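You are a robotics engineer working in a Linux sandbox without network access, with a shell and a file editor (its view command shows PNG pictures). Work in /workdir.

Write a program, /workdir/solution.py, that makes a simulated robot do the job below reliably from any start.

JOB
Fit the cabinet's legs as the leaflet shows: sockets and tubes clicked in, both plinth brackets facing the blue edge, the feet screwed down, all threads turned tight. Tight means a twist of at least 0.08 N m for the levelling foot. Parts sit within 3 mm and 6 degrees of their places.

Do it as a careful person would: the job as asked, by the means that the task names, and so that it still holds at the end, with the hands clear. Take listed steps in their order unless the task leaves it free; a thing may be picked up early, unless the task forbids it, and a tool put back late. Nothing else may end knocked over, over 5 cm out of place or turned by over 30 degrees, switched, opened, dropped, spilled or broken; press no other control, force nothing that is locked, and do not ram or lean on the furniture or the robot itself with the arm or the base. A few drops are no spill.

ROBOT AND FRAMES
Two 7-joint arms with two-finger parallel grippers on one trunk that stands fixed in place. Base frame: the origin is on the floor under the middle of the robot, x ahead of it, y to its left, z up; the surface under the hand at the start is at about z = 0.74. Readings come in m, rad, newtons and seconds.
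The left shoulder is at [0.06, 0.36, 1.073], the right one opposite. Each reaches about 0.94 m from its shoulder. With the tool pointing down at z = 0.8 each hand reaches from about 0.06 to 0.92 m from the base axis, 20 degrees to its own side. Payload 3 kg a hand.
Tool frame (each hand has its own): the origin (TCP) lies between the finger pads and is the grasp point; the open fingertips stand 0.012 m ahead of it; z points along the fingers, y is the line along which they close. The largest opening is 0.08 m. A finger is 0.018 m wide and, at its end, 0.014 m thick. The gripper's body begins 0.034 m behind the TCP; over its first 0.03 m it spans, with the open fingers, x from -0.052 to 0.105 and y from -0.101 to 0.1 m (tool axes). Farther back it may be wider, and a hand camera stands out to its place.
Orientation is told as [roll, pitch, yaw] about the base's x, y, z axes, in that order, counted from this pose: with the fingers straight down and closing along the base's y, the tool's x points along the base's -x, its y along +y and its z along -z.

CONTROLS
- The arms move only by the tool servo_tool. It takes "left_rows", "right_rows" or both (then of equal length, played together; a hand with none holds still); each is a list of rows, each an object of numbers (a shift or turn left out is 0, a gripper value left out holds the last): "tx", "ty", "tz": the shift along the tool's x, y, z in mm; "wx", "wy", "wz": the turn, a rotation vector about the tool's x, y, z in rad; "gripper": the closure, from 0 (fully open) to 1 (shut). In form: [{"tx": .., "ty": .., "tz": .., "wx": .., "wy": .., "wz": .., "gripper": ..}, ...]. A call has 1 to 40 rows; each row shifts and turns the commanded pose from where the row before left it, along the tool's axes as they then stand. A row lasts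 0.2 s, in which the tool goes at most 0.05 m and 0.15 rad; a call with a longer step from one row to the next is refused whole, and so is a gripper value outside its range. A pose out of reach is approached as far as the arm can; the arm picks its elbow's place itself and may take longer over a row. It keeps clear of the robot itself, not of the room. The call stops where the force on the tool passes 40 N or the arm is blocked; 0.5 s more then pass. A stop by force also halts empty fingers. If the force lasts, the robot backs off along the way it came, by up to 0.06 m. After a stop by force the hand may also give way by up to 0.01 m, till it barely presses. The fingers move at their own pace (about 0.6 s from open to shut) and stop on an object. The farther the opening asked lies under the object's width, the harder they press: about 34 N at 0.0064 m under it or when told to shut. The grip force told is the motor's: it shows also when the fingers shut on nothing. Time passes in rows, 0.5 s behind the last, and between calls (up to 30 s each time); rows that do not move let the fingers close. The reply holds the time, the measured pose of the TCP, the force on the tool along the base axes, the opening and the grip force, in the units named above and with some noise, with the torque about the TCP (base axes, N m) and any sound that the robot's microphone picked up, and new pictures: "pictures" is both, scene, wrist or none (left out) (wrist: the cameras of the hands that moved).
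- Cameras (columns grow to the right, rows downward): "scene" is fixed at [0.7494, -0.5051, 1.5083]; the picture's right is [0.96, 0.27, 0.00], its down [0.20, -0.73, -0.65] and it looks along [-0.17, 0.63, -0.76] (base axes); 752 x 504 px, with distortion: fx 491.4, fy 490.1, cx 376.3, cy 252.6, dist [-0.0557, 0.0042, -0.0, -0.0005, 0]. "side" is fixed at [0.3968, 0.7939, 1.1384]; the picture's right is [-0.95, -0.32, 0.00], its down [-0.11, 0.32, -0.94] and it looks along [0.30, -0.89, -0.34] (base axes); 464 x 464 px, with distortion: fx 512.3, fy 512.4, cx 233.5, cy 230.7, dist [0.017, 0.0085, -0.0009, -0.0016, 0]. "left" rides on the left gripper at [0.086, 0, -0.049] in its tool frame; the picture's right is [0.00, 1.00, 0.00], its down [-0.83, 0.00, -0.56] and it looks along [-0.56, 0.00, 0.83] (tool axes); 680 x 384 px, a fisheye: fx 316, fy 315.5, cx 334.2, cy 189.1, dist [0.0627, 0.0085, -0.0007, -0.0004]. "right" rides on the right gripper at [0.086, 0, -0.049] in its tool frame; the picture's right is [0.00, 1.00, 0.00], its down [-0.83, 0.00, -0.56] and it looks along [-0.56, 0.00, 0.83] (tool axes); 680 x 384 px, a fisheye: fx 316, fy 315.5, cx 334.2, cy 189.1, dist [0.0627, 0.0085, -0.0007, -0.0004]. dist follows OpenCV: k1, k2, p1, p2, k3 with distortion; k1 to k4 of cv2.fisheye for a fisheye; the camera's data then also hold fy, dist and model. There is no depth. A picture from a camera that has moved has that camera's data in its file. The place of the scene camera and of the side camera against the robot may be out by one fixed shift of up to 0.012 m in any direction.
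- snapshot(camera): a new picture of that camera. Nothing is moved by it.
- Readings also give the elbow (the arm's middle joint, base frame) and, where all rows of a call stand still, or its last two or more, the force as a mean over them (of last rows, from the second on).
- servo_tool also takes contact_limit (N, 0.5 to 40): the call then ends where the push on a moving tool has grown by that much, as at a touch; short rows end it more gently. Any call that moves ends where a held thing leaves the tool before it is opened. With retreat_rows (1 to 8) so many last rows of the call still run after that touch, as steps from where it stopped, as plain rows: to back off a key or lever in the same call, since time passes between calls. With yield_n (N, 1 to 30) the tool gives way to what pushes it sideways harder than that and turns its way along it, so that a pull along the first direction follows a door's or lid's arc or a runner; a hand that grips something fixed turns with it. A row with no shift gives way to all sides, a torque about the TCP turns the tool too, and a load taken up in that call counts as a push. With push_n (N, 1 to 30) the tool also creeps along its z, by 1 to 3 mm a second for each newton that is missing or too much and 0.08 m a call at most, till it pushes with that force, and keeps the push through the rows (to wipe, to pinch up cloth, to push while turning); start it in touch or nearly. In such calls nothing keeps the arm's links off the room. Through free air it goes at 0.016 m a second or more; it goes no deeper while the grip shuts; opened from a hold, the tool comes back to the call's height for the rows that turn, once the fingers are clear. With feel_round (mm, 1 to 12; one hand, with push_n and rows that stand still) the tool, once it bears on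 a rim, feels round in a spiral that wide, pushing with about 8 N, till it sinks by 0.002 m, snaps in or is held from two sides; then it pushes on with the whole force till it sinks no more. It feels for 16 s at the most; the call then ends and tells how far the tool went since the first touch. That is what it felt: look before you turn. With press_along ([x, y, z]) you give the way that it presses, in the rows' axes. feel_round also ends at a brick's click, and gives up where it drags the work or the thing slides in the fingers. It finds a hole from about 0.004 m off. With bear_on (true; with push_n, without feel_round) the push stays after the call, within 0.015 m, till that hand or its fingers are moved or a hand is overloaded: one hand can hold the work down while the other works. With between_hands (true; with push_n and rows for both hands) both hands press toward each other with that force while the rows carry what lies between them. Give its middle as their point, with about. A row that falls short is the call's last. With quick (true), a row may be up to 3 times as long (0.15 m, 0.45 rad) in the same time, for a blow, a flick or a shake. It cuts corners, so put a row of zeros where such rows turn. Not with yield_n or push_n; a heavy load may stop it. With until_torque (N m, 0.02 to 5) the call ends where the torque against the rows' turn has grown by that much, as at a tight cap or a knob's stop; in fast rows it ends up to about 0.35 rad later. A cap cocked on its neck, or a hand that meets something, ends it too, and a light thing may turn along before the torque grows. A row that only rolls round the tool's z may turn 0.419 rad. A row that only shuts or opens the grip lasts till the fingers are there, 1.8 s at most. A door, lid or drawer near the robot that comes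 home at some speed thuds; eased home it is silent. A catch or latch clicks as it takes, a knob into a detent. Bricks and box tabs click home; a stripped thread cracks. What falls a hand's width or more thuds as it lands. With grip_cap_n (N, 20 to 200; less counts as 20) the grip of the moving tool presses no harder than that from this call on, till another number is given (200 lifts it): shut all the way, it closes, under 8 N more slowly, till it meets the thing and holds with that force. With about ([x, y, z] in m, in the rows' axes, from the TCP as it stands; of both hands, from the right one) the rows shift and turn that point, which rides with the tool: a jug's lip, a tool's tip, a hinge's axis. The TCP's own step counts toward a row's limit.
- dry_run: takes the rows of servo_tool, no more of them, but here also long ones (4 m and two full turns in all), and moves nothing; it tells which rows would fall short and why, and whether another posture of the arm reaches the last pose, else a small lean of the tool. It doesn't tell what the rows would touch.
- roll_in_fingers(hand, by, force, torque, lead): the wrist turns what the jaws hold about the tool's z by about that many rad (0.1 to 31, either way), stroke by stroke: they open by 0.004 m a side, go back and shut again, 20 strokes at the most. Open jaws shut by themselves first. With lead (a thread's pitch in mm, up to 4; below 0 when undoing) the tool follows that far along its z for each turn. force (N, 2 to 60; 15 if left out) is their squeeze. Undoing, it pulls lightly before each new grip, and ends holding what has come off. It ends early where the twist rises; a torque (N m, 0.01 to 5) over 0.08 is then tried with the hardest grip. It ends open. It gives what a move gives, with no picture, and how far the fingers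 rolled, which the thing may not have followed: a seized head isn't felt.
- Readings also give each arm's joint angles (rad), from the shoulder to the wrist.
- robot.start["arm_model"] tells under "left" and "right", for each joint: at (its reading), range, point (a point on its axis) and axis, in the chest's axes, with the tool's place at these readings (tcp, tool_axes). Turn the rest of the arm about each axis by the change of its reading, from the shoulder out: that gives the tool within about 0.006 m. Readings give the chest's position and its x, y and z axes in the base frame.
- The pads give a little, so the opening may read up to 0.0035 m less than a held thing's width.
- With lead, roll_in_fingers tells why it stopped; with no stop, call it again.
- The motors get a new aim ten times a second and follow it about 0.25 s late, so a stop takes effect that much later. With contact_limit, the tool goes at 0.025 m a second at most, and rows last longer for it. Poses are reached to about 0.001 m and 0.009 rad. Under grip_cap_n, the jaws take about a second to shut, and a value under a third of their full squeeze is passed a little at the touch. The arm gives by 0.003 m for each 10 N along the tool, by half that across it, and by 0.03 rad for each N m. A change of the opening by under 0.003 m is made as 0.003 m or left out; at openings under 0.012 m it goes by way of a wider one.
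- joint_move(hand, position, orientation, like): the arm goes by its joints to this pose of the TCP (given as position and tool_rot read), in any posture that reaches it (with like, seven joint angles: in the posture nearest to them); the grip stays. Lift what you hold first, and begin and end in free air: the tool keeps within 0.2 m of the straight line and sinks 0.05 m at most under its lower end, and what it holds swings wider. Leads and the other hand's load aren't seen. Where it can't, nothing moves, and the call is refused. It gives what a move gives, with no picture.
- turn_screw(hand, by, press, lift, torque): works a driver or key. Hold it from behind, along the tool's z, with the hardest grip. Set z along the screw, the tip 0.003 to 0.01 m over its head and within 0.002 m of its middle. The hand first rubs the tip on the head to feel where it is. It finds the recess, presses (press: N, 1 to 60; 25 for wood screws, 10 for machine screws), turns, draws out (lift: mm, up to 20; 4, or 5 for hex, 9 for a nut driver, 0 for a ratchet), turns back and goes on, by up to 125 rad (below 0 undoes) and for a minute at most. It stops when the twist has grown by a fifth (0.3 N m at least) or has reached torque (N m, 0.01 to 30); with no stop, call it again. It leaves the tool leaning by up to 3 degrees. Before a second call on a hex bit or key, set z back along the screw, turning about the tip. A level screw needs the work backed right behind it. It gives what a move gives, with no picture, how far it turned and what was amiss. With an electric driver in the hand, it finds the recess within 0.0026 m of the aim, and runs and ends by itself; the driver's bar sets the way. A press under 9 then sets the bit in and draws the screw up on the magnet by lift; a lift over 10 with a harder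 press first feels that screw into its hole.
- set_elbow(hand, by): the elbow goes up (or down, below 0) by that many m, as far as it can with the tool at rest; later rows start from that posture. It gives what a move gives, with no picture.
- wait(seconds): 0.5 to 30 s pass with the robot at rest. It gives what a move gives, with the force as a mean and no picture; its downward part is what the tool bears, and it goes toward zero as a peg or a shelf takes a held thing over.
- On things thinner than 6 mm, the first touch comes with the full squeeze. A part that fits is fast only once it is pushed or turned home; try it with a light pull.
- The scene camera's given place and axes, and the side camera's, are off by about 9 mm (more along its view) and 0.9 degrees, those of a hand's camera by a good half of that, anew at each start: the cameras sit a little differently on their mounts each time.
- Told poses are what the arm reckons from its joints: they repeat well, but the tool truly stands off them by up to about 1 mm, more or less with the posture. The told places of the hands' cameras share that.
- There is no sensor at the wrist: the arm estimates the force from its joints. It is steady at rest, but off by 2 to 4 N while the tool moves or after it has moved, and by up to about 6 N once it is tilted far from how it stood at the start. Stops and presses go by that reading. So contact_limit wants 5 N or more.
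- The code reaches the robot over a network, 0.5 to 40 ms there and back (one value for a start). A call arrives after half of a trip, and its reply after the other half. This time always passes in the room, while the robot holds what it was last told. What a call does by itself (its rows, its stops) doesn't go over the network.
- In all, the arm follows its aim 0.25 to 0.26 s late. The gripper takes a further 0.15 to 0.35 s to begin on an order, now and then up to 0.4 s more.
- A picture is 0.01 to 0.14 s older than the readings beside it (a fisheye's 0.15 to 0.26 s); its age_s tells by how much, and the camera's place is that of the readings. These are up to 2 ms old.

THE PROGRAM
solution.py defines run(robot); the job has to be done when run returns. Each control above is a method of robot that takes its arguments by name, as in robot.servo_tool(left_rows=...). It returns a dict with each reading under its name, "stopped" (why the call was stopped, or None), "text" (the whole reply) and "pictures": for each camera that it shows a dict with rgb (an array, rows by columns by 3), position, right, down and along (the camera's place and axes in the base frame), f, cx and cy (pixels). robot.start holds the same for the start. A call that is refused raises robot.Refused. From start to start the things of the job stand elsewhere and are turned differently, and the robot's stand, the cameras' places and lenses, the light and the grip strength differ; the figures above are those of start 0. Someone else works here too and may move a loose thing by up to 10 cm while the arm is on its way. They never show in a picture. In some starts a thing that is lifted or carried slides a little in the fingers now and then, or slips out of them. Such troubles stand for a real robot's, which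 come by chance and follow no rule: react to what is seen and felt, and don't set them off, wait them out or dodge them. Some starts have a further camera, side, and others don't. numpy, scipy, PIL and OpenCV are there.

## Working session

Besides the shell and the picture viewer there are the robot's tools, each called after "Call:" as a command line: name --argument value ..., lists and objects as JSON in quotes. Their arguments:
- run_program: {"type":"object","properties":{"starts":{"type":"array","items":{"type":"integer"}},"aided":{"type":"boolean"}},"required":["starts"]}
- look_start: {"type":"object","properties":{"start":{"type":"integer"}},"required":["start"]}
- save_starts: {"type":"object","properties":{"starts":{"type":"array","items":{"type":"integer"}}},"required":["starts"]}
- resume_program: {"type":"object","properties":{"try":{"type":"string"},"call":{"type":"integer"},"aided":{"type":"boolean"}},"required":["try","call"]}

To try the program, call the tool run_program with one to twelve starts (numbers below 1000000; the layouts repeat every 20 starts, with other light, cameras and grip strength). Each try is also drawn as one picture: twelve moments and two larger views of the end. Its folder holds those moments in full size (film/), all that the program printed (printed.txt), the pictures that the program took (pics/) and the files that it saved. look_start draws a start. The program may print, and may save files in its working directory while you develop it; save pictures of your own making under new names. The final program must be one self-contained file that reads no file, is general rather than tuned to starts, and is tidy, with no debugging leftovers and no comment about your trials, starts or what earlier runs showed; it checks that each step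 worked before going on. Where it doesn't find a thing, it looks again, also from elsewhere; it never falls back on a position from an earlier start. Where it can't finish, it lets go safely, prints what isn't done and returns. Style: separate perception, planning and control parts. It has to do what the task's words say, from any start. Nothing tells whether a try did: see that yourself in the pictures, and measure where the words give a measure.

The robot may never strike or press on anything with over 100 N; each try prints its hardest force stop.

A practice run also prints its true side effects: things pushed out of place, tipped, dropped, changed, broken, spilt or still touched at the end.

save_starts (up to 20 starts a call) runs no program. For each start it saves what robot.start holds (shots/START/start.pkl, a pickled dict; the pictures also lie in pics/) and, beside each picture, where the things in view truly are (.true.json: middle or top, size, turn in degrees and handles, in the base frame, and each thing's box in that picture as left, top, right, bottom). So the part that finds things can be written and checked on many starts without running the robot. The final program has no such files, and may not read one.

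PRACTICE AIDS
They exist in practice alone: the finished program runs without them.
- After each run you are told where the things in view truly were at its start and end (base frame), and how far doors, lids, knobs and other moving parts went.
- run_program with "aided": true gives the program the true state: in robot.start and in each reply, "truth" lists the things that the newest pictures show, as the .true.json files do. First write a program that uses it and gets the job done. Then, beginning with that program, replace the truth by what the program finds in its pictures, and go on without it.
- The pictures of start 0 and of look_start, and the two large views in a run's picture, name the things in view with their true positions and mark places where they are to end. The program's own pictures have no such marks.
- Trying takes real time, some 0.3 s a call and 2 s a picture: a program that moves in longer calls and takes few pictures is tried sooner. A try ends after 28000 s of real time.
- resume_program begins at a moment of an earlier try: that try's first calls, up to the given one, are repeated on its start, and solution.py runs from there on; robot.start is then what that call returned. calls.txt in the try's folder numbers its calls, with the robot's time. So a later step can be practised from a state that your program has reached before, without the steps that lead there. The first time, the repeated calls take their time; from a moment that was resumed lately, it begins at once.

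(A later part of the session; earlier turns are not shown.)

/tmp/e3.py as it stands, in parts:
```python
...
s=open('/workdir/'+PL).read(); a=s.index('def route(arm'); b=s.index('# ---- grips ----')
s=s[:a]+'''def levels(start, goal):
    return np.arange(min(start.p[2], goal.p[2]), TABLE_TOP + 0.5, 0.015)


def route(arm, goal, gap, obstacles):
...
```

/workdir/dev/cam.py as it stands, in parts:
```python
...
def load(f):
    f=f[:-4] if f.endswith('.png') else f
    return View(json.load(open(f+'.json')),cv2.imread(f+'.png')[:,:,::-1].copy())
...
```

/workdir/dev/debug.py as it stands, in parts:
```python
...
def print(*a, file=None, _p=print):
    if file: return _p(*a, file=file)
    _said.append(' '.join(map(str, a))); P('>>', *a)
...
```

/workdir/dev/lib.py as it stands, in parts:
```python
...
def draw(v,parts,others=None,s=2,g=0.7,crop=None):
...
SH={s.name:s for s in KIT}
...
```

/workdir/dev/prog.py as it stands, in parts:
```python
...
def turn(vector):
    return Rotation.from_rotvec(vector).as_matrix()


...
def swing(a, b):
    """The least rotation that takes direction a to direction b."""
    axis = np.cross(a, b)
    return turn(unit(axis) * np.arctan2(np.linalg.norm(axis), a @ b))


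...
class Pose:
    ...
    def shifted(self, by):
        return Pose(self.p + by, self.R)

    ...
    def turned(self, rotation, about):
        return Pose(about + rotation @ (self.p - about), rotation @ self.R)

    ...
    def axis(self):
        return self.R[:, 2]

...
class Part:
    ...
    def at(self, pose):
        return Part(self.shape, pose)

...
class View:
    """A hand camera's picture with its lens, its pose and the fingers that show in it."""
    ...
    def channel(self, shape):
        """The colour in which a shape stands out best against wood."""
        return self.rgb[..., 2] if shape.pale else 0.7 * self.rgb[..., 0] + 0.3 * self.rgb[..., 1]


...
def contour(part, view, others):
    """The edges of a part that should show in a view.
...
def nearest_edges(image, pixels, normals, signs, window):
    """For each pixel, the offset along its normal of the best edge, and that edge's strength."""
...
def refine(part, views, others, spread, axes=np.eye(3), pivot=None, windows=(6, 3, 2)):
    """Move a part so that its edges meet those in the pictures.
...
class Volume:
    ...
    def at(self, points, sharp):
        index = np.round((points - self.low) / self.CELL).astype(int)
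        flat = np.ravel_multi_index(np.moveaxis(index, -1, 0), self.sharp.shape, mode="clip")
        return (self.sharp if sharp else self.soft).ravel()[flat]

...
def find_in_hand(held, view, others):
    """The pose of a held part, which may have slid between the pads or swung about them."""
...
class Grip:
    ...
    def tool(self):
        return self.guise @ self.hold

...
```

```bash
cd /workdir; cat dev/t29.py; echo ------; cat dev/t28.py; echo ------; cat dev/t27.py; echo -----; cat dev/lib.py; echo ----; cat dev/ed.py; cat build.sh
```

```text
from lib import *
out=[]
for R in sorted(glob.glob('/workdir/runs/02[3-8]_start*')+glob.glob('/workdir/runs/019_start2*')):
    try: PLs=piclog(R); cal=runcal(R)
    except Exception as e: print(R[-12:],type(e).__name__); continue
    L=open(R+'/log.txt').read().split('\n'); seen={}
    for k,(f,l,aft) in enumerate(PLs[:-1]):
        if 'move<approach' not in l: continue
        i=L.index(l); m=re.search(r'plan FIT take a (\w+) \S+ (\w+) \[(.*?)\] tilt 0 lean 0 skew 0 w (\d+)',' '.join(L[i-2:i]))
        f2,l2,aft2=PLs[k+1]; j=L.index(l2); mid=L[i:j]
        if not m or 'carry' not in l2 or 'stopped' in l2 or any('>>' in x or 'stopped' in x for x in mid): continue
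        sh=SH[m[1]]
        if seen.get(sh,0)>=(4 if sh in(BRACKET,FOOT) else 1) or any('FAULT slide' in x for x in mid): continue
        seen[sh]=seen.get(sh,0)+1
        c=[x for x in mid if 'close_on' in x][-1]; corr=cal[m[2]][0]
        v=loadv(f,corr,gapof(l)); v2=loadv(f2,corr,gapof(l2))
        def told(x): return Pose(np.array(re.search(r'p=\[(.*?)\]',x)[1].split(),float)/1e3,Rotation.from_euler('xyz',np.array(re.search(r'r=\[(.*?)\]',x)[1].split(),float),degrees=True).as_matrix()@DOWN)
        v=View(dict(json.load(open(f[:-4]+'.json')),rgb=v.raw),told(l),gapof(l),corr); v2=View(dict(json.load(open(f2[:-4]+'.json')),rgb=v2.raw),told(l2),gapof(l2),corr)
        off=cal[m[2]][1].p-cal['left'][1].p
        p=Part(sh,Pose(np.array(m[3].split(),float)/1e3+off-sh.length/2*Z,RZ))
        pose,sup=refine(p,[v],[],(.004,.004,0,0,0,.1),windows=(10,5,3,2))
        if sup<.55: continue
        held=v2.tool@told(c).inverse()@pose
        out.append((R[-12:],sh.name,f2,held.p,held.R,v2.tool.p,v2.tool.R,gapof(l2),corr.p,corr.R))
pickle.dump(out,open('/tmp/inhand.pkl','wb')); print({s:sum(o[1]==s for o in out) for s in SH})
------
from lib import *
import prog
for k in (1,3,9):
    V,sc,c=loadcase(f'/workdir/runs/028_start132/case{k:02d}.pkl')
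    g=Part(BRACKET,Pose(np.array([.5756,-.0496,.8732]),turn(np.radians(18)*Y)@RZ))
    best=best_fit(refine(g.at(Pose(g.pose.p,turn(np.radians(a)*Y)@RZ)),V,sc.obstacles(),[.004]*3+[.1]*3,windows=(8,5,3,2)) for a in (18,-18))
    print(k,len(V),'true-seeded sup %.2f'%best[1],best[0].p*1e3,np.degrees(best[0].tilt),'plausible',plausible(g.at(best[0]).points,sc.parts(),sc.furniture))
ims=[draw(v,[g.at(best[0])],sc.obstacles(),s=3,crop=(g.middle,42)) for v in V]
cv2.imwrite('/tmp/a.png',np.hstack(ims)[:,:,::-1])
------
from lib import *
R='/workdir/runs/028_start132'; cal=runcal(R); PL=piclog(R)
i=[k for k,x in enumerate(PL) if x[1].strip().startswith('447.7')][0]; f,l,_=PL[i]
v=loadv(f,cal['right'][0],gapof(l)); tool=v.tool
sc,arms=fakescene(); sc.loose=[p for p in sc.loose if p.shape is FOOT]
for leg in sc.legs: leg.fitted=[SOCKET,TUBE]
hold=Pose(np.array([.7901,-.2071,.7571]),RZ).inverse()@Pose(np.array([.7899,-.2093,.775]),turn(np.radians(-.4)*Z)@DOWN)
held=Part(BRACKET,tool@hold.inverse()); ob=sc.obstacles()
axes=swing(tool.axis, np.copysign(1, held.pose.axis @ tool.axis) * held.pose.axis) @ tool.R
def tried(slide, swung, play, windows):
    guess = held.pose.turned(turn(swung * tool.R[:, 1]), tool.p).shifted(-slide * Z)
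    return refine(held.at(guess), [v], ob, (0.004, 0.0007, 0.004, 0.005, play, 0.1), axes, tool.p, windows)
def d(r): return '%.2f d=%s rot=%s n=%d'%(r[1],(r[0].p-held.pose.p)*1e3,np.degrees(Rotation.from_matrix(r[0].R@held.pose.R.T).as_rotvec()),len(contour(held.at(r[0]),v,ob)[0]))
st=tried(0,0,.005,(4,3,2)); print('steady',d(st)); A=[]
for s,w in product((0,.006,.012),(0,-.15,.15,-.35,.35)):
    r=tried(s,w,.08,(12,6,3,2)); A.append(r); print(s,w,d(r))
b=best_fit(A)
ims=[draw(v,p,ob,s=3,crop=(held.middle,65)) for p in ([],[held.at(st[0])],[held.at(b[0])])]
cv2.imwrite('/tmp/a.png',np.hstack(ims)[:,:,::-1])
-----
import sys,glob,json,os,time,pickle
src=''.join(open(f).read() for f in sorted(glob.glob('/workdir/src/[1-9]_*.py')))
open('/workdir/dev/prog.py','w').write(src)
sys.path.insert(0,'/workdir/dev')
from prog import *
from cam import show
np.set_printoptions(precision=2,suppress=True,linewidth=170)
CAM=Pose(np.array([.086,0,-.049]),np.array([[0,1,0],[-.8290,0,-.5592],[-.5592,0,.8290]]).T)
ID=Pose(np.zeros(3))
def loadv(f,corr=ID,gap=0.08):
    f=f[:-4] if f.endswith('.png') else f
    d=json.load(open(f+'.json')); d['rgb']=cv2.imread(f+'.png')[:,:,::-1].copy()
    v=View(d,ID,gap,corr); return View(d,v.told@CAM.inverse(),gap,corr)
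RZ=turn(np.pi*Z)
def truekit():
    P=[Part(SOCKET,Pose(np.array([x,y,.760]))) for x in(.54,.63) for y in(.263,.353)]
    P+=[Part(TUBE,Pose(np.array([.715,y,.758]))) for y in(.263,.353,-.163,-.253)]
    P+=[Part(BRACKET,Pose(np.array([.7900,y,.758]),RZ)) for y in(.308,-.208)]
    P+=[Part(FOOT,Pose(np.array([x,y,.758]))) for x in(.54,.63) for y in(-.163,-.253)]
    return P
def draw(v,parts,others=None,s=2,g=0.7,crop=None):
    im=cv2.resize((255*(v.raw/255.)**g).astype(np.uint8),None,fx=s,fy=s,interpolation=cv2.INTER_CUBIC)
    for p in parts:
        pts,px,n,sg,ol=contour(p,v,parts if others is None else others)
        if not len(px): continue
        o,st=nearest_edges(v.channel(p.shape),px,n,sg,2)
        for q,a,b in zip(px,o,st):
            c=(0,255,0) if abs(a)<1.3 and b>0.03 else (255,0,0)
            cv2.circle(im,tuple(np.round(((q+.5)*s-.5)*16).astype(int)),14,c,-1,cv2.LINE_AA,4)
    if crop is not None:
        c=(v.project(crop[0])*s).astype(int); h=crop[1]*s
        im=np.pad(im,((h,h),(h,h),(0,0)))[max(c[1],0):max(c[1],0)+2*h,max(c[0],0):max(c[0],0)+2*h]
    return im
import re
def runcal(R):
    out={}
    for side,l in zip(('left','right'),[l for l in open(R+'/log.txt') if 'calibrate' in l]):
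        fs=sorted(glob.glob(R+f'/pics/*_{side}.png')); n=int(l.split()[1])
        V=[loadv(f) for f in fs[1:1+n]]
        out[side]=calibrate(V,find_panel(loadv(fs[0])) or Pose(np.array([.665,.05,.776]),RZ))+(V,)
    return out
def piclog(R):
    """[(file, log line, following lines)]"""
    fs=sorted(glob.glob(R+'/pics/*.png'),key=lambda f:int(os.path.basename(f).split('_')[0])); fs=[f for f in fs if '/000_' not in f and 'scene' not in f]
    L=open(R+'/log.txt').read().split('\n'); idx=[i for i,l in enumerate(L) if l.rstrip().endswith('PIC')]
    assert len(fs)==len(idx),(len(fs),len(idx))
    return [(f,L[i],L[i+1:i+16]) for f,i in zip(fs,idx)]
def gapof(l): return float(re.search(r'g=([0-9.]+)',l)[1])/1e3
class FakeRobot:
    class Refused(Exception): pass
    def __init__(s,n=0): s.start=pickle.load(open(f'/workdir/shots/{n}/start.pkl','rb'))
def fakescene():
    sc=Scene(Pose(np.array([.665,.05,.776]),RZ)); sc.loose=truekit(); sc.furnish(); r=FakeRobot()
    return sc,[Arm(r,'left'),Arm(r,'right')]
SH={s.name:s for s in KIT}
def loadcase(f):
    c=pickle.load(open(f,'rb')); V=[]
    for raw,p,R,tp,tR,foc,cen,bend in c['views']:
        V.append(View(dict(rgb=raw,position=p,right=R[:,0],down=R[:,1],along=R[:,2],f=foc[0],fy=foc[1],cx=cen[0],cy=cen[1],dist=bend),Pose(tp,tR),.08,ID))
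    panel=Pose(*c['panel'][1:]); sc=Scene(panel); sc.loose=[p.at(p.pose.shifted(panel.p-[.665,.05,.776])) for p in truekit()]; sc.furnish()
    sc.loose=[]
    for n,p,R in c['known']:
        part=Part(SH[n],Pose(p,R)); leg=[l for l in sc.legs if np.linalg.norm(sc.place(part.shape,l).p-p)<.003]
        if leg: leg[0].fitted.append(part.shape)
        else: sc.loose.append(part)
    return V,sc,c
----
def sub(f, a, b, n=1):
    f='/workdir/'+f
    s=open(f).read(); assert s.count(a)>=1, (f,a); open(f,'w').write(s.replace(a,b) if n==0 else s.replace(a,b,n))
M,PE,SE,PL,C,J,D=['src/1_models.py','src/2_perception.py','src/3_search.py','src/4_planning.py','src/5_control.py','src/6_job.py','dev/debug.py']
#!/bin/bash
# build.sh [extra files]: assemble solution.py from src/
cd /workdir; cat src/[1-9]_*.py "$@" > solution.py; python3 -m py_compile solution.py && wc -l solution.py
```

```bash
cd /workdir/dev; ls -la /tmp/inhand.pkl; cat > t30.py <<'EOF'
from lib import *
from multiprocessing import Pool
D=pickle.load(open('/tmp/inhand.pkl','rb'))
def mk(o):
    run,name,f,hp,hR,tp,tR,gap,cp,cR=o
    d=json.load(open(f[:-4]+'.json')); d['rgb']=cv2.imread(f)[:,:,::-1].copy()
    return Part(SH[name],Pose(hp,hR)),View(d,Pose(tp,tR),gap,Pose(cp,cR))
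def info(part,v):
    pts,px,n,sg,ol=contour(part,v,[])
    if not len(px): return 0,0,0
    o,st=nearest_edges(v.channel(part.shape),px,n,sg,3)
    c=ol|part.shape.pale
    return c.sum(),((np.abs(o)<1.3)&(st>.03))[c].sum(),((np.abs(o)<2.3)&(st>.03))[c].sum()
def one(o):
    held,view=mk(o); tool=view.tool
    axes = swing(tool.axis, np.copysign(1, held.pose.axis @ tool.axis) * held.pose.axis) @ tool.R
    def tried(slide, swung, play, windows):
        guess = held.pose.turned(turn(swung * tool.R[:, 1]), tool.p).shifted(-slide * Z)
        return refine(held.at(guess), [view], [], (0.004, 0.0007, 0.004, 0.005, play, 0.1), axes, tool.p, windows)
    def desc(r):
        d=(r[0].p-held.pose.p)@tool.R*1e3; rot=np.degrees(Rotation.from_matrix(r[0].R@held.pose.R.T).as_rotvec())@tool.R
        return np.r_[r[1],d,rot,info(held.at(r[0]),view)]
    return [desc(tried(0,0,.005,(4,3,2))),desc(tried(0,0,.005,(8,5,3,2))),desc(tried(0,0,.08,(8,5,3,2)))]+[desc(tried(s,w,.08,(12,6,3,2))) for s,w in product((0,.006,.012),(0,-.15,.15,-.35,.35))]
if __name__=='__main__':
    t=time.time()
    with Pool(2) as p: R=np.array(p.map(one,D))
    np.save('/tmp/t30.npy',R); print(time.time()-t)
    for name in SH:
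        I=[i for i,o in enumerate(D) if o[1]==name]; r=R[I]
        for k,lab in enumerate(('steady432','steady8532','free8532')):
            print(name,lab,'mean',r[:,k].mean(0),'\n      std',r[:,k].std(0),'minsup',np.sort(r[:,k,0])[:4])
EOF
OMP_NUM_THREADS=1 python3 t30.py
```

```text
-rw-r--r-- 1 agent agent 111751 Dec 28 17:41 /tmp/inhand.pkl
43.50895929336548
socket steady432 mean [ 0.91 -0.78  0.21  0.85  0.04 -0.13  0.   91.45 83.63 88.39] 
      std [ 0.15  0.52  0.78  0.48  0.19  0.3   0.    9.89 14.03 11.96] minsup [0.27 0.39 0.76 0.77]
socket steady8532 mean [ 0.94 -0.78  0.27  0.87  0.04 -0.12  0.   91.66 85.45 89.95] 
      std [ 0.07  0.53  0.86  0.51  0.2   0.28  0.   10.1   9.53  8.93] minsup [0.76 0.76 0.8  0.81]
socket free8532 mean [ 0.97 -0.79  0.27  0.79  0.04 -0.23  0.   90.71 87.74 89.37] 
      std [0.04 0.54 0.86 0.63 0.19 0.94 0.   9.56 8.59 8.64] minsup [0.79 0.86 0.91 0.91]
tube steady432 mean [  0.94  -0.93   0.03  -0.09   0.03  -0.03   0.   117.47 110.11 114.29] 
      std [0.04 0.42 0.52 0.62 0.32 0.08 0.   5.11 6.33 4.9 ] minsup [0.78 0.86 0.87 0.89]
tube steady8532 mean [  0.94  -0.94   0.03  -0.09   0.03  -0.03   0.   117.47 110.18 114.29] 
      std [0.04 0.42 0.52 0.61 0.32 0.08 0.   5.05 6.27 4.83] minsup [0.77 0.86 0.87 0.89]
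tube free8532 mean [  0.94  -0.94   0.03  -0.08   0.02  -0.01  -0.   117.29 109.95 113.95] 
      std [0.04 0.43 0.52 0.64 0.3  0.58 0.   5.02 6.18 4.89] minsup [0.81 0.87 0.87 0.88]
bracket steady432 mean [  0.56  -0.29   0.36  -0.17  -0.09  -0.43  -0.74 211.88 118.26 144.49] 
      std [ 0.08  0.64  0.81  0.46  0.07  0.32  1.51 15.31 19.37 22.21] minsup [0.29 0.29 0.36 0.42]
bracket steady8532 mean [  0.59  -0.26   0.41  -0.29  -0.09  -0.62  -0.7  212.68 125.44 150.44] 
      std [ 0.07  0.6   0.96  0.5   0.08  0.19  1.55 15.14 16.93 19.79] minsup [0.25 0.46 0.51 0.52]
bracket free8532 mean [  0.62  -0.54   0.41  -0.27  -0.06  -1.4   -0.73 216.14 132.81 154.49] 
      std [ 0.07  0.64  0.95  0.53  0.07  0.39  1.52 16.1  16.37 19.1 ] minsup [0.25 0.54 0.55 0.55]
foot steady432 mean [  0.75   0.15   0.05  -0.23   0.1   -0.28   0.   123.2   92.9  113.81] 
      std [ 0.09  0.86  0.51  0.69  0.35  0.29  0.   11.24 16.21 15.85] minsup [0.19 0.4  0.59 0.61]
foot steady8532 mean [  0.77   0.28   0.05  -0.31   0.15  -0.29   0.   123.15  94.46 115.96] 
      std [ 0.07  1.01  0.53  0.91  0.43  0.29  0.   11.3  14.36 13.53] minsup [0.55 0.56 0.6  0.6 ]
foot free8532 mean [  0.78   0.16   0.04  -0.51   0.15  -0.57   0.   122.6   96.09 114.97] 
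      std [ 0.06  1.19  0.53  1.34  0.43  0.64  0.   11.45 12.89 13.36] minsup [0.61 0.61 0.63 0.65]
```

```bash
cd /workdir/dev; cat > t31.py <<'EOF'
from t30 import *
R=np.load('/tmp/t30.npy')
for name in SH:
    I=[i for i,o in enumerate(D) if o[1]==name]
    for i in I:
        r=R[i]; st=r[1]; s=r[3:]
        far=(np.linalg.norm(s[:,1:4]-r[2,1:4],axis=1)>2.5)|(np.abs(s[:,5]-r[2,5])>4)
        if not far.any(): continue
        b=s[far][np.argmax(s[far,0])]; b2=s[far][np.argmax(s[far,8])]
        if b[0]>r[2,0]-.03 or b2[8]>r[2,8]*.95:
            print(name,i,D[i][0],'free',r[2][[0,1,2,3,5,7,8,9]],'\n      far',b[[0,1,2,3,5,7,8,9]],'far2',b2[[0,1,2,3,5,7,8,9]])
EOF
python3 t31.py | cut -c1-220 | head -80
```

```text
socket 91 026_start113 free [  1.    -1.14   0.14   0.61  -1.29 103.   103.   103.  ] 
      far [  0.82  -0.98   0.11   3.39   2.49 123.   100.   109.  ] far2 [  0.82  -0.98   0.11   3.39   2.49 123.   100.   109.  ]
socket 162 026_start122 free [ 0.96 -1.09  1.36  0.93 -1.33 92.   88.   91.  ] 
      far [  0.72  -0.83   1.41   4.12   3.34 117.    85.   107.  ] far2 [  0.72  -0.83   1.41   4.12   3.34 117.    85.   107.  ]
socket 193 027_start125 free [ 1.   -1.47  1.04  0.31 -1.05 79.   79.   79.  ] 
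      far [ 0.77 -1.28  1.05  3.52  3.7  97.   78.   87.  ] far2 [ 0.77 -1.28  1.05  3.52  3.7  97.   78.   87.  ]
tube 22 023_start104 free [  0.93  -1.63   0.43   0.95  -0.34 120.   111.   115.  ] 
      far [  0.82  -5.31   0.7    8.35  -4.57 132.   108.   121.  ] far2 [  0.82  -5.31   0.7    8.35  -4.57 132.   108.   121.  ]
tube 27 023_start105 free [  0.97  -1.09  -0.04  -0.02  -0.36 116.   112.   116.  ] 
      far [  0.9   -4.82  -0.17   5.97  -5.56 120.   109.   116.  ] far2 [  0.9   -4.82  -0.17   5.97  -5.56 120.   109.   116.  ]
tube 35 024_start106 free [  0.91  -0.49   0.32   0.7    0.19 117.   107.   114.  ] 
      far [  0.8   -1.85   0.3    3.05  -2.07 124.   104.   112.  ] far2 [  0.8   -1.85   0.3    3.05  -2.07 124.   104.   112.  ]
tube 51 /024_start26 free [  0.95  -0.2   -0.26  -1.     0.64 112.   106.   112.  ] 
      far [  0.8   -3.51  -0.66   2.94  -7.83 126.    97.   115.  ] far2 [  0.77  -6.34  -1.19   7.13 -11.04 132.   103.   113.  ]
tube 55 025_start107 free [  0.89  -1.28   0.08   0.31  -0.19 112.   100.   111.  ] 
      far [  0.87  -3.5    0.2    3.39  -3.43 118.   104.   116.  ] far2 [  0.87  -3.5    0.2    3.39  -3.43 118.   104.   116.  ]
tube 69 025_start110 free [  0.97  -0.78  -0.99  -1.12  -0.01 120.   117.   120.  ] 
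      far [  0.92  -3.23  -1.09   3.27  -3.71 122.   112.   122.  ] far2 [  0.92  -3.23  -1.09   3.27  -3.71 122.   112.   122.  ]
tube 82 025_start112 free [  0.94  -0.55  -0.33  -0.07  -0.22 122.   115.   118.  ] 
      far [  0.86  -2.57  -0.38   3.95  -3.24 130.   111.   116.  ] far2 [  0.86  -2.57  -0.38   3.95  -3.24 130.   111.   116.  ]
tube 92 026_start113 free [  0.96  -1.39   0.49   0.39  -0.21 115.   110.   110.  ] 
      far [  0.85  -4.08   0.34   5.69  -4.05 132.   111.   119.  ] far2 [  0.85  -4.08   0.34   5.69  -4.05 132.   111.   119.  ]
tube 107 026_start115 free [  0.94  -1.01   0.29   0.37  -0.32 111.   103.   110.  ] 
      far [  0.81  -3.79   0.22   4.69  -5.09 122.    97.   116.  ] far2 [  0.77  -3.87   0.16   4.73  -5.18 121.    99.   114.  ]
tube 115 026_start116 free [  0.98  -1.12   0.58   0.36   0.09 110.   108.   110.  ] 
      far [  0.85  -5.     0.61   6.46  -5.09 124.   105.   114.  ] far2 [  0.85  -5.     0.61   6.46  -5.09 124.   105.   114.  ]
tube 123 026_start117 free [  0.92  -0.44   0.16  -1.08  -0.15 119.   110.   113.  ] 
      far [  0.93  -1.55   0.15   1.23  -1.44 121.   113.   115.  ] far2 [  0.93  -1.55   0.15   1.23  -1.44 121.   113.   115.  ]
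tube 131 026_start118 free [  0.96  -0.79   0.73  -0.14  -0.21 118.   113.   113.  ] 
      far [  0.96  -1.97   0.65   2.15  -1.68 122.   117.   118.  ] far2 [  0.96  -1.97   0.65   2.15  -1.68 122.   117.   118.  ]
tube 163 026_start122 free [  0.99  -0.61   0.51   0.04  -0.42 111.   109.   110.  ] 
      far [  0.92  -2.91   0.46   3.84  -3.32 118.   116.   118.  ] far2 [  0.92  -2.91   0.46   3.84  -3.32 118.   116.   118.  ]
tube 187 027_start112 free [  0.95  -0.93   0.11   0.37  -0.2  111.   105.   111.  ] 
      far [  0.88  -3.89  -0.06   4.89  -4.97 120.   106.   114.  ] far2 [  0.88  -3.89  -0.06   4.89  -4.97 120.   106.   114.  ]
tube 194 027_start125 free [  0.96  -0.71   0.12  -0.04   0.02 107.   104.   106.  ] 
      far [  0.92  -4.72   0.03   5.75  -6.16 114.   102.   109.  ] far2 [  0.92  -4.72   0.03   5.75  -6.16 114.   102.   109.  ]
tube 200 027_start126 free [  0.88  -0.72  -1.16   0.02  -0.33 123.   107.   115.  ] 
      far [  0.79  -3.92  -1.34   6.63  -5.27 129.   102.   117.  ] far2 [  0.79  -3.92  -1.34   6.63  -5.27 129.   102.   117.  ]
tube 222 027_start130 free [  0.81  -0.76   0.41   0.39   2.46 118.    95.   104.  ] 
      far [  0.77  -3.76   0.25   5.51  -3.99 129.    95.   112.  ] far2 [  0.77  -3.76   0.25   5.51  -3.99 129.    95.   112.  ]
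tube 228 027_start131 free [  0.95  -2.34  -0.18  -0.07  -0.5  118.   112.   114.  ] 
      far [  0.9   -3.65  -0.22   2.9   -2.12 123.   116.   118.  ] far2 [  0.9   -3.65  -0.22   2.9   -2.12 123.   116.   118.  ]
tube 243 028_start133 free [  0.97  -0.69  -0.34  -0.84  -0.12 115.   111.   111.  ] 
      far [  0.95  -2.09  -0.37   1.79  -1.93 117.   111.   114.  ] far2 [  0.95  -2.09  -0.37   1.79  -1.93 117.   111.   114.  ]
bracket 132 026_start118 free [  0.25  -0.68   1.45   0.71  -0.3  218.    57.    83.  ] 
      far [  0.51  -3.04   0.4    4.35 -11.23 274.   138.   178.  ] far2 [  0.5   -3.     0.4    4.32 -11.18 274.   138.   177.  ]
bracket 172 026_start123 free [  0.58  -1.01   0.23   0.56  -1.65 229.   133.   154.  ] 
      far [ 0.59  6.57  0.51 -2.16 20.46 37.   23.   26.  ] far2 [  0.39  -3.06   0.51  -0.11  -9.67 268.   104.   130.  ]
bracket 211 027_start128 free [  0.55  -0.92   0.78   0.77  -1.67 229.   128.   146.  ] 
      far [  0.52   8.53   2.3   -5.85   5.76 145.    74.    86.  ] far2 [  0.37   2.26  -1.43   0.22  -3.54 251.    89.   116.  ]
bracket 236 028_start132 free [  0.62  -0.56   0.08  -0.73  -1.31 176.   110.   146.  ] 
      far [ 0.91  6.59  0.07  9.5  20.65 32.   29.   29.  ] far2 [  0.2   -2.77   0.84   0.16 -13.75 216.    43.    68.  ]
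foot 30 023_start105 free [  0.8   -1.11  -0.5    1.18  -0.54 128.   102.   125.  ] 
      far [  0.8    1.62  -0.69   0.31   0.83 130.   104.   116.  ] far2 [  0.8    1.62  -0.69   0.31   0.83 130.   104.   116.  ]
foot 37 024_start106 free [  0.72  -1.32  -0.92  -0.91  -1.87 124.    89.   103.  ] 
      far [  0.65   2.21  -1.08  -1.52   1.89 134.    87.   103.  ] far2 [  0.65   2.21  -1.08  -1.52   1.89 134.    87.   103.  ]
foot 65 025_start109 free [  0.76   0.98  -0.25   0.35  -0.39 119.    89.   114.  ] 
      far [  0.76   3.6   -0.15  -0.16   1.1  126.    98.   105.  ] far2 [  0.76   3.6   -0.15  -0.16   1.1  126.    98.   105.  ]
foot 73 025_start110 free [  0.71   0.51   0.37  -0.05  -0.3  110.    78.   103.  ] 
      far [  0.74   3.07   0.39  -0.18   1.42 113.    85.    94.  ] far2 [  0.74   3.07   0.39  -0.18   1.42 113.    85.    94.  ]
foot 79 025_start111 free [  0.81  -0.17   0.    -0.62  -0.92 137.   107.   115.  ] 
      far [  0.74   2.57  -0.03  -1.36   1.18 140.   105.   121.  ] far2 [  0.74   2.57  -0.03  -1.36   1.18 140.   105.   121.  ]
foot 118 026_start116 free [  0.77  -0.06  -0.1    0.14  -0.31 133.   102.   129.  ] 
      far [  0.79   2.49  -0.18  -0.69   0.91 137.   108.   118.  ] far2 [  0.79   2.49  -0.18  -0.69   0.91 137.   108.   118.  ]
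foot 150 026_start120 free [  0.78   0.06  -0.39  -1.33  -1.13 116.    89.    99.  ] 
      far [  0.75   3.08  -0.67  -1.48   1.68 126.    93.   106.  ] far2 [  0.75   3.08  -0.67  -1.48   1.68 126.    93.   106.  ]
foot 151 026_start120 free [  0.68  -1.09   0.14  -0.57  -1.15 109.    77.    97.  ] 
      far [  0.79   1.58  -0.17  -0.81   0.93 117.    92.   101.  ] far2 [  0.79   1.58  -0.17  -0.81   0.93 117.    92.   101.  ]
foot 158 026_start121 free [  0.72  -0.74  -0.05  -0.38  -0.71 114.    83.   113.  ] 
      far [  0.8    1.97   0.1   -0.83   1.02 120.    94.   103.  ] far2 [  0.8    1.97   0.1   -0.83   1.02 120.    94.   103.  ]
foot 166 026_start122 free [  0.71  -0.01   0.06  -1.09  -0.25 125.    88.   118.  ] 
      far [  0.71   3.04   0.18  -1.57   1.65 131.    96.   107.  ] far2 [  0.71   3.04   0.18  -1.57   1.65 131.    96.   107.  ]
foot 175 026_start123 free [  0.69   0.27   0.1    0.08   0.08 119.    82.   117.  ] 
      far [  0.65   4.34   0.04  -0.44   4.04 131.    85.    97.  ] far2 [  0.65   4.34   0.04  -0.44   4.04 131.    85.    97.  ]
foot 182 026_start124 free [  0.74   0.21   0.01  -0.29  -0.52 120.    87.    99.  ] 
      far [  0.7    3.75   0.13  -1.03   1.45 127.    90.   106.  ] far2 [  0.7    3.75   0.13  -1.03   1.45 127.    90.   106.  ]
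foot 190 027_start112 free [  0.82  -0.13   0.37   0.09  -0.33 137.   112.   136.  ] 
      far [  0.77   2.87   0.44  -0.9    1.3  141.   109.   122.  ] far2 [  0.77   2.87   0.44  -0.9    1.3  141.   109.   122.  ]
foot 196 027_start125 free [  0.72  -0.24   0.56  -0.05  -0.45 110.    78.   107.  ] 
      far [  0.74   2.9    0.62  -0.49   1.49 115.    84.    93.  ] far2 [  0.74   2.9    0.62  -0.49   1.49 115.    84.    93.  ]
```

```bash
cd /workdir/dev; cat > t32.py <<'EOF'
from t30 import *
def fits(held,view):
    tool=view.tool
    axes = swing(tool.axis, np.copysign(1, held.pose.axis @ tool.axis) * held.pose.axis) @ tool.R
    def tried(slide, swung, play, windows):
        guess = held.pose.turned(turn(swung * tool.R[:, 1]), tool.p).shifted(-slide * Z)
        return refine(held.at(guess), [view], [], (0.004, 0.0007, 0.004, 0.005, play, 0.1), axes, tool.p, windows)
    r=[(held.pose,0),tried(0,0,.005,(4,3,2)),tried(0,0,.005,(8,5,3,2)),tried(0,0,.03,(8,5,3,2))]+[tried(s,w,.08,(12,6,3,2)) for s,w in product((0,.006,.012),(0,-.15,.15,-.35,.35))]
    return [(p,s,len(contour(held.at(p),view,[])[0])) for p,s in r]
def one(i):
    held,view=mk(D[i]); tool=view.tool; rng=np.random.default_rng(i); out=[]
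    for k in range(3):
        s,w=(0,0) if k==0 else (rng.uniform(0,.008),rng.uniform(-.2,.2)*(k==2))
        b=held.at(held.pose.shifted(s*Z).turned(turn(w*tool.R[:,1]),tool.p))
        F=fits(b,view)
        out.append([np.r_[np.hypot(*(p.p-held.pose.p)[:2])*1e3,(p.p-held.pose.p)[2]*1e3,np.degrees(np.arccos(min(1,p.axis@held.pose.axis))),sup,n,np.linalg.norm(p(held.shape.skin)-b.points,axis=1).max()*1e3,s*1e3,np.degrees(w)] for p,sup,n in F])
    return out
if __name__=='__main__':
    t=time.time()
    with Pool(2) as p: R=np.array(p.map(one,range(len(D))))
    np.save('/tmp/t32.npy',R); print(time.time()-t)
EOF
OMP_NUM_THREADS=1 python3 t32.py
cat > t33.py <<'EOF'
from t30 import *
R=np.load('/tmp/t32.npy')
def rule(r,name,st,margin,power,early):
    s=r[st]
    if s[3]>early: c=s; sup=s[3]
    else:
        sc=r[4:,3]*np.minimum(1,r[4:,4]/max(r[0,4],1))**power; k=sc.argmax()
        c,sup=(r[4+k],sc[k]) if sc[k]>s[3]+margin else (s,s[3])
    return c if sup>.45 and (c[5]>2 or name=='bracket') else r[0]
for lab,a in dict(old=(1,.08,0,.92),a=(1,.08,1,.92),b=(2,.08,1,.92),c=(2,.12,1,.92),d=(3,.08,1,.92),e=(3,.12,1,.92),f=(3,.12,.5,.92),g=(3,.16,1,.92)).items():
    print(lab,a)
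    for name in SH:
        I=[i for i,o in enumerate(D) if o[1]==name and i!=132]; s=''
        for k in range(3):
            c=np.array([rule(R[i,k],name,*a) for i in I])
            s+=' | lat %.1f/%.1f/%4.1f z %.1f/%.1f tilt %.1f/%4.1f bad %2d'%(np.median(c[:,0]),np.percentile(c[:,0],90),c[:,0].max(),np.percentile(abs(c[:,1]),90),abs(c[:,1]).max(),np.percentile(c[:,2],90),c[:,2].max(),((c[:,0]>3.5)|(abs(c[:,1])>3.5)|(c[:,2]>5)).sum())
        print('  %-8s'%name,s)
EOF
python3 t33.py
```

```text
125.74741435050964
old (1, 0.08, 0, 0.92)
  socket    | lat 0.0/1.9/ 3.1 z 1.3/2.0 tilt 0.5/ 2.4 bad  0 | lat 1.1/1.9/ 3.1 z 1.5/2.0 tilt 1.5/ 2.4 bad  0 | lat 1.1/2.1/ 3.1 z 1.6/10.5 tilt 1.6/10.1 bad  1
  tube      | lat 0.0/1.3/ 2.3 z 0.3/1.3 tilt 0.4/ 0.8 bad  0 | lat 1.0/1.5/ 2.0 z 1.3/2.5 tilt 0.5/ 0.7 bad  0 | lat 1.4/2.5/ 3.9 z 2.3/5.6 tilt 2.7/ 5.8 bad  1
  bracket   | lat 1.1/2.0/ 6.6 z 1.1/9.5 tilt 1.6/20.6 bad  1 | lat 1.2/2.0/ 2.5 z 1.1/1.6 tilt 1.9/ 2.9 bad  0 | lat 1.2/2.0/ 2.6 z 1.1/1.6 tilt 1.9/ 3.2 bad  0
  foot      | lat 0.0/2.2/ 4.4 z 1.5/5.1 tilt 1.5/ 3.4 bad  9 | lat 0.9/2.8/ 3.5 z 3.0/5.9 tilt 2.2/ 4.2 bad  8 | lat 1.0/2.6/ 4.0 z 3.6/5.9 tilt 2.4/ 3.9 bad 14
a (1, 0.08, 1, 0.92)
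  socket    | lat 0.0/1.9/ 3.1 z 1.3/2.0 tilt 0.5/ 2.4 bad  0 | lat 1.1/1.9/ 3.1 z 1.5/2.0 tilt 1.5/ 2.4 bad  0 | lat 1.1/2.1/ 3.1 z 1.9/10.5 tilt 1.7/10.1 bad  1
  tube      | lat 0.0/1.3/ 2.3 z 0.3/1.3 tilt 0.4/ 0.8 bad  0 | lat 1.0/1.5/ 2.0 z 1.3/2.5 tilt 0.5/ 0.7 bad  0 | lat 1.4/2.5/ 3.9 z 2.3/5.6 tilt 2.7/ 5.8 bad  1
  bracket   | lat 1.0/2.0/ 2.3 z 0.9/1.3 tilt 1.5/ 2.2 bad  0 | lat 1.2/2.0/ 2.5 z 1.1/1.6 tilt 1.9/ 2.9 bad  0 | lat 1.2/2.0/ 2.6 z 1.1/1.6 tilt 2.0/ 3.8 bad  0
  foot      | lat 0.0/2.2/ 4.4 z 1.5/5.1 tilt 1.5/ 3.4 bad  9 | lat 0.9/2.8/ 3.5 z 3.0/5.9 tilt 2.2/ 4.2 bad  8 | lat 1.0/2.6/ 4.0 z 3.6/5.9 tilt 2.2/ 3.9 bad 14
b (2, 0.08, 1, 0.92)
  socket    | lat 0.0/1.9/ 3.1 z 1.4/2.0 tilt 0.3/ 2.4 bad  0 | lat 1.0/1.9/ 3.1 z 1.5/2.0 tilt 1.4/ 2.4 bad  0 | lat 1.1/1.9/ 3.1 z 1.8/2.7 tilt 1.9/ 5.7 bad  1
  tube      | lat 0.0/1.3/ 2.3 z 0.3/1.2 tilt 0.6/ 0.8 bad  0 | lat 1.0/1.5/ 2.3 z 1.1/2.5 tilt 0.5/ 0.8 bad  0 | lat 1.3/2.3/ 3.3 z 2.3/3.0 tilt 2.6/ 3.7 bad  0
  bracket   | lat 1.0/1.9/ 2.3 z 1.1/1.3 tilt 0.9/ 3.0 bad  0 | lat 1.2/1.9/ 2.5 z 1.1/1.6 tilt 1.9/ 2.9 bad  0 | lat 1.2/2.0/ 2.6 z 1.1/1.6 tilt 2.2/ 3.8 bad  0
  foot      | lat 0.0/2.1/ 4.4 z 1.4/5.1 tilt 1.5/ 3.4 bad  9 | lat 0.9/2.7/ 3.5 z 2.9/5.5 tilt 2.2/ 4.2 bad  8 | lat 1.0/2.7/ 4.0 z 3.9/7.8 tilt 2.2/ 3.9 bad 15
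c (2, 0.12, 1, 0.92)
  socket    | lat 0.0/1.9/ 3.1 z 1.3/1.7 tilt 0.2/ 0.8 bad  0 | lat 1.0/1.8/ 3.1 z 1.5/5.8 tilt 1.4/ 1.8 bad  1 | lat 1.1/2.2/ 3.1 z 2.2/10.3 tilt 2.3/10.1 bad  2
  tube      | lat 0.0/1.3/ 2.3 z 0.3/1.2 tilt 0.6/ 0.8 bad  0 | lat 1.0/1.5/ 2.3 z 1.1/2.5 tilt 0.5/ 0.8 bad  0 | lat 1.4/2.4/ 4.4 z 2.7/4.2 tilt 3.8/ 6.1 bad  2
  bracket   | lat 1.0/1.9/ 2.3 z 1.1/1.3 tilt 0.9/ 1.6 bad  0 | lat 1.1/1.9/ 2.5 z 1.1/1.6 tilt 1.9/ 2.9 bad  0 | lat 1.2/2.0/ 2.6 z 1.1/1.6 tilt 2.2/ 3.8 bad  0
  foot      | lat 0.0/2.0/ 4.2 z 1.4/5.1 tilt 0.9/ 2.8 bad  5 | lat 0.9/2.7/ 3.6 z 3.1/6.1 tilt 2.2/ 4.2 bad  9 | lat 1.0/2.7/ 4.0 z 3.9/7.8 tilt 2.4/ 3.9 bad 16
d (3, 0.08, 1, 0.92)
  socket    | lat 0.0/1.8/ 3.1 z 1.5/2.0 tilt 0.9/ 1.6 bad  0 | lat 1.1/1.9/ 3.1 z 1.5/2.0 tilt 1.6/ 2.4 bad  0 | lat 1.0/1.9/ 3.1 z 1.6/2.1 tilt 1.8/ 2.5 bad  0
  tube      | lat 0.0/1.2/ 2.3 z 0.4/1.1 tilt 0.6/ 2.0 bad  0 | lat 1.0/1.5/ 2.3 z 1.3/2.5 tilt 0.7/ 2.5 bad  0 | lat 1.1/1.9/ 2.5 z 1.5/2.5 tilt 1.7/ 4.0 bad  0
  bracket   | lat 1.2/1.9/ 2.5 z 1.1/1.5 tilt 1.7/ 2.6 bad  0 | lat 1.2/1.9/ 2.5 z 1.1/1.6 tilt 1.9/ 2.9 bad  0 | lat 1.2/2.0/ 8.8 z 1.1/5.9 tilt 2.0/ 5.7 bad  1
  foot      | lat 0.0/2.3/ 4.4 z 2.4/5.1 tilt 1.6/ 3.4 bad 10 | lat 1.0/2.8/ 3.5 z 3.3/5.6 tilt 2.2/ 4.2 bad 10 | lat 1.0/2.8/ 4.0 z 3.9/7.2 tilt 1.9/ 5.6 bad 17
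e (3, 0.12, 1, 0.92)
  socket    | lat 0.0/1.8/ 3.1 z 1.5/2.0 tilt 0.9/ 1.6 bad  0 | lat 1.1/1.9/ 3.1 z 1.5/2.0 tilt 1.6/ 2.4 bad  0 | lat 1.1/2.1/ 3.1 z 1.6/12.8 tilt 1.8/14.4 bad  1
  tube      | lat 0.0/1.2/ 2.3 z 0.4/1.1 tilt 0.6/ 2.0 bad  0 | lat 1.0/1.5/ 2.3 z 1.3/2.5 tilt 0.7/ 2.5 bad  0 | lat 1.1/1.9/ 2.5 z 1.5/2.5 tilt 1.7/ 4.0 bad  0
  bracket   | lat 1.2/1.9/ 2.5 z 1.1/1.5 tilt 1.7/ 2.6 bad  0 | lat 1.2/2.0/ 6.7 z 1.1/4.5 tilt 2.0/ 5.1 bad  1 | lat 1.2/2.0/ 8.8 z 1.1/5.9 tilt 2.0/ 5.7 bad  1
  foot      | lat 0.0/2.1/ 3.7 z 2.4/5.1 tilt 1.4/ 2.8 bad  9 | lat 0.9/2.8/ 3.5 z 3.3/5.6 tilt 2.2/ 4.2 bad 10 | lat 1.0/2.8/ 4.0 z 4.0/7.2 tilt 1.9/ 5.6 bad 19
f (3, 0.12, 0.5, 0.92)
  socket    | lat 0.0/1.8/ 3.1 z 1.5/2.0 tilt 0.9/ 1.6 bad  0 | lat 1.1/1.9/ 3.1 z 1.5/2.0 tilt 1.6/ 2.4 bad  0 | lat 1.1/2.1/ 3.1 z 1.6/12.8 tilt 1.8/14.4 bad  1
  tube      | lat 0.0/1.2/ 2.3 z 0.4/1.1 tilt 0.6/ 2.0 bad  0 | lat 1.0/1.5/ 2.3 z 1.3/2.5 tilt 0.7/ 2.5 bad  0 | lat 1.1/1.9/ 2.5 z 1.5/2.5 tilt 1.7/ 4.0 bad  0
  bracket   | lat 1.2/1.9/ 2.5 z 1.1/1.5 tilt 1.7/ 2.6 bad  0 | lat 1.2/2.0/ 6.7 z 1.1/4.5 tilt 2.0/ 5.1 bad  1 | lat 1.2/2.0/ 8.8 z 1.1/5.9 tilt 2.0/ 5.7 bad  1
  foot      | lat 0.0/2.1/ 3.7 z 2.4/5.1 tilt 1.4/ 2.8 bad  9 | lat 0.9/2.8/ 3.5 z 3.3/5.6 tilt 2.2/ 4.2 bad 10 | lat 1.0/2.8/ 4.0 z 4.0/7.2 tilt 2.1/ 5.6 bad 18
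g (3, 0.16, 1, 0.92)
  socket    | lat 0.0/1.8/ 3.1 z 1.5/2.0 tilt 0.9/ 1.6 bad  0 | lat 1.1/1.9/ 3.1 z 1.5/2.0 tilt 1.8/ 2.4 bad  0 | lat 1.1/2.1/ 3.1 z 1.6/12.8 tilt 1.8/14.4 bad  1
  tube      | lat 0.0/1.2/ 2.3 z 0.4/1.1 tilt 0.6/ 2.0 bad  0 | lat 1.0/1.5/ 2.3 z 1.3/2.5 tilt 0.7/ 2.5 bad  0 | lat 1.2/1.9/ 2.5 z 1.6/2.9 tilt 1.8/ 4.0 bad  0
  bracket   | lat 1.2/1.9/ 2.5 z 1.1/1.5 tilt 1.7/ 2.6 bad  0 | lat 1.2/2.0/ 6.7 z 1.2/4.5 tilt 2.2/ 5.1 bad  1 | lat 1.2/2.1/ 8.8 z 1.2/5.9 tilt 2.6/ 5.7 bad  2
  foot      | lat 0.0/2.0/ 3.7 z 2.3/5.1 tilt 1.4/ 2.8 bad  8 | lat 1.0/2.7/ 3.9 z 3.8/6.6 tilt 2.1/ 4.2 bad 14 | lat 1.0/2.9/ 8.8 z 4.1/7.2 tilt 2.1/ 8.8 bad 22
```

```bash
cd /workdir/dev; cat > t34.py <<'EOF'
exec(open('t33.py').read().split('for lab')[0])
I=[i for i,o in enumerate(D) if o[1]=='foot']
bad=[]
for i in I:
    c=rule(R[i,0],'foot',1,.08,1,.92)
    if c[0]>3.5 or abs(c[1])>3.5: print(i,D[i][0],c[:5],'steady',R[i,0,1,:5],R[i,0,2,:5]); bad.append(i)
ims=[]
for i in bad[:3]+[132]:
    held,v=mk(D[i]); p,s=find_in_hand(held,v,[])
    ims.append(np.vstack([draw(v,q,[],s=2,crop=(held.middle,100)) for q in ([held],[held.at(p)])]))
cv2.imwrite('/tmp/a.png',np.hstack(ims)[:,:,::-1])
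EOF
python3 t34.py
```

```text
11 023_start101 [  3.16   4.75   1.58   0.81 259.  ] steady [  1.66   0.99   0.42   0.67 260.  ] [  2.64   2.72   0.68   0.69 260.  ]
52 /024_start26 [  3.55   3.29   1.26   0.77 245.  ] steady [  3.55   3.29   1.26   0.77 245.  ] [  4.19   3.73   1.14   0.73 247.  ]
88 /025_start26 [  2.26   4.11   1.78   0.88 244.  ] steady [  1.03   1.43   0.52   0.74 242.  ] [  1.39   1.78   0.55   0.78 243.  ]
95 026_start113 [  3.47   4.75   1.29   0.73 263.  ] steady [  1.9    1.56   0.35   0.61 262.  ] [  3.66   4.21   0.77   0.7  264.  ]
142 026_start119 [  2.1    4.72   1.38   0.81 245.  ] steady [  0.2    0.79   0.14   0.67 248.  ] [  1.27   2.6    0.39   0.68 246.  ]
161 026_start121 [  2.73   4.87   1.91   0.81 256.  ] steady [  1.59   2.14   0.75   0.7  254.  ] [  2.19   2.88   0.84   0.72 254.  ]
183 026_start124 [  2.11   5.1    2.84   0.83 266.  ] steady [  2.27   2.28   0.68   0.68 267.  ] [  2.5    2.27   0.69   0.7  267.  ]
206 027_start127 [  4.36   0.15   2.31   0.7  270.  ] steady [  1.87   0.16   0.84   0.62 263.  ] [  1.95   0.16   0.85   0.61 262.  ]
212 027_start128 [  2.58   3.75   1.42   0.8  258.  ] steady [  1.17   0.41   0.71   0.68 260.  ] [  1.9    1.77   0.77   0.61 258.  ]
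```

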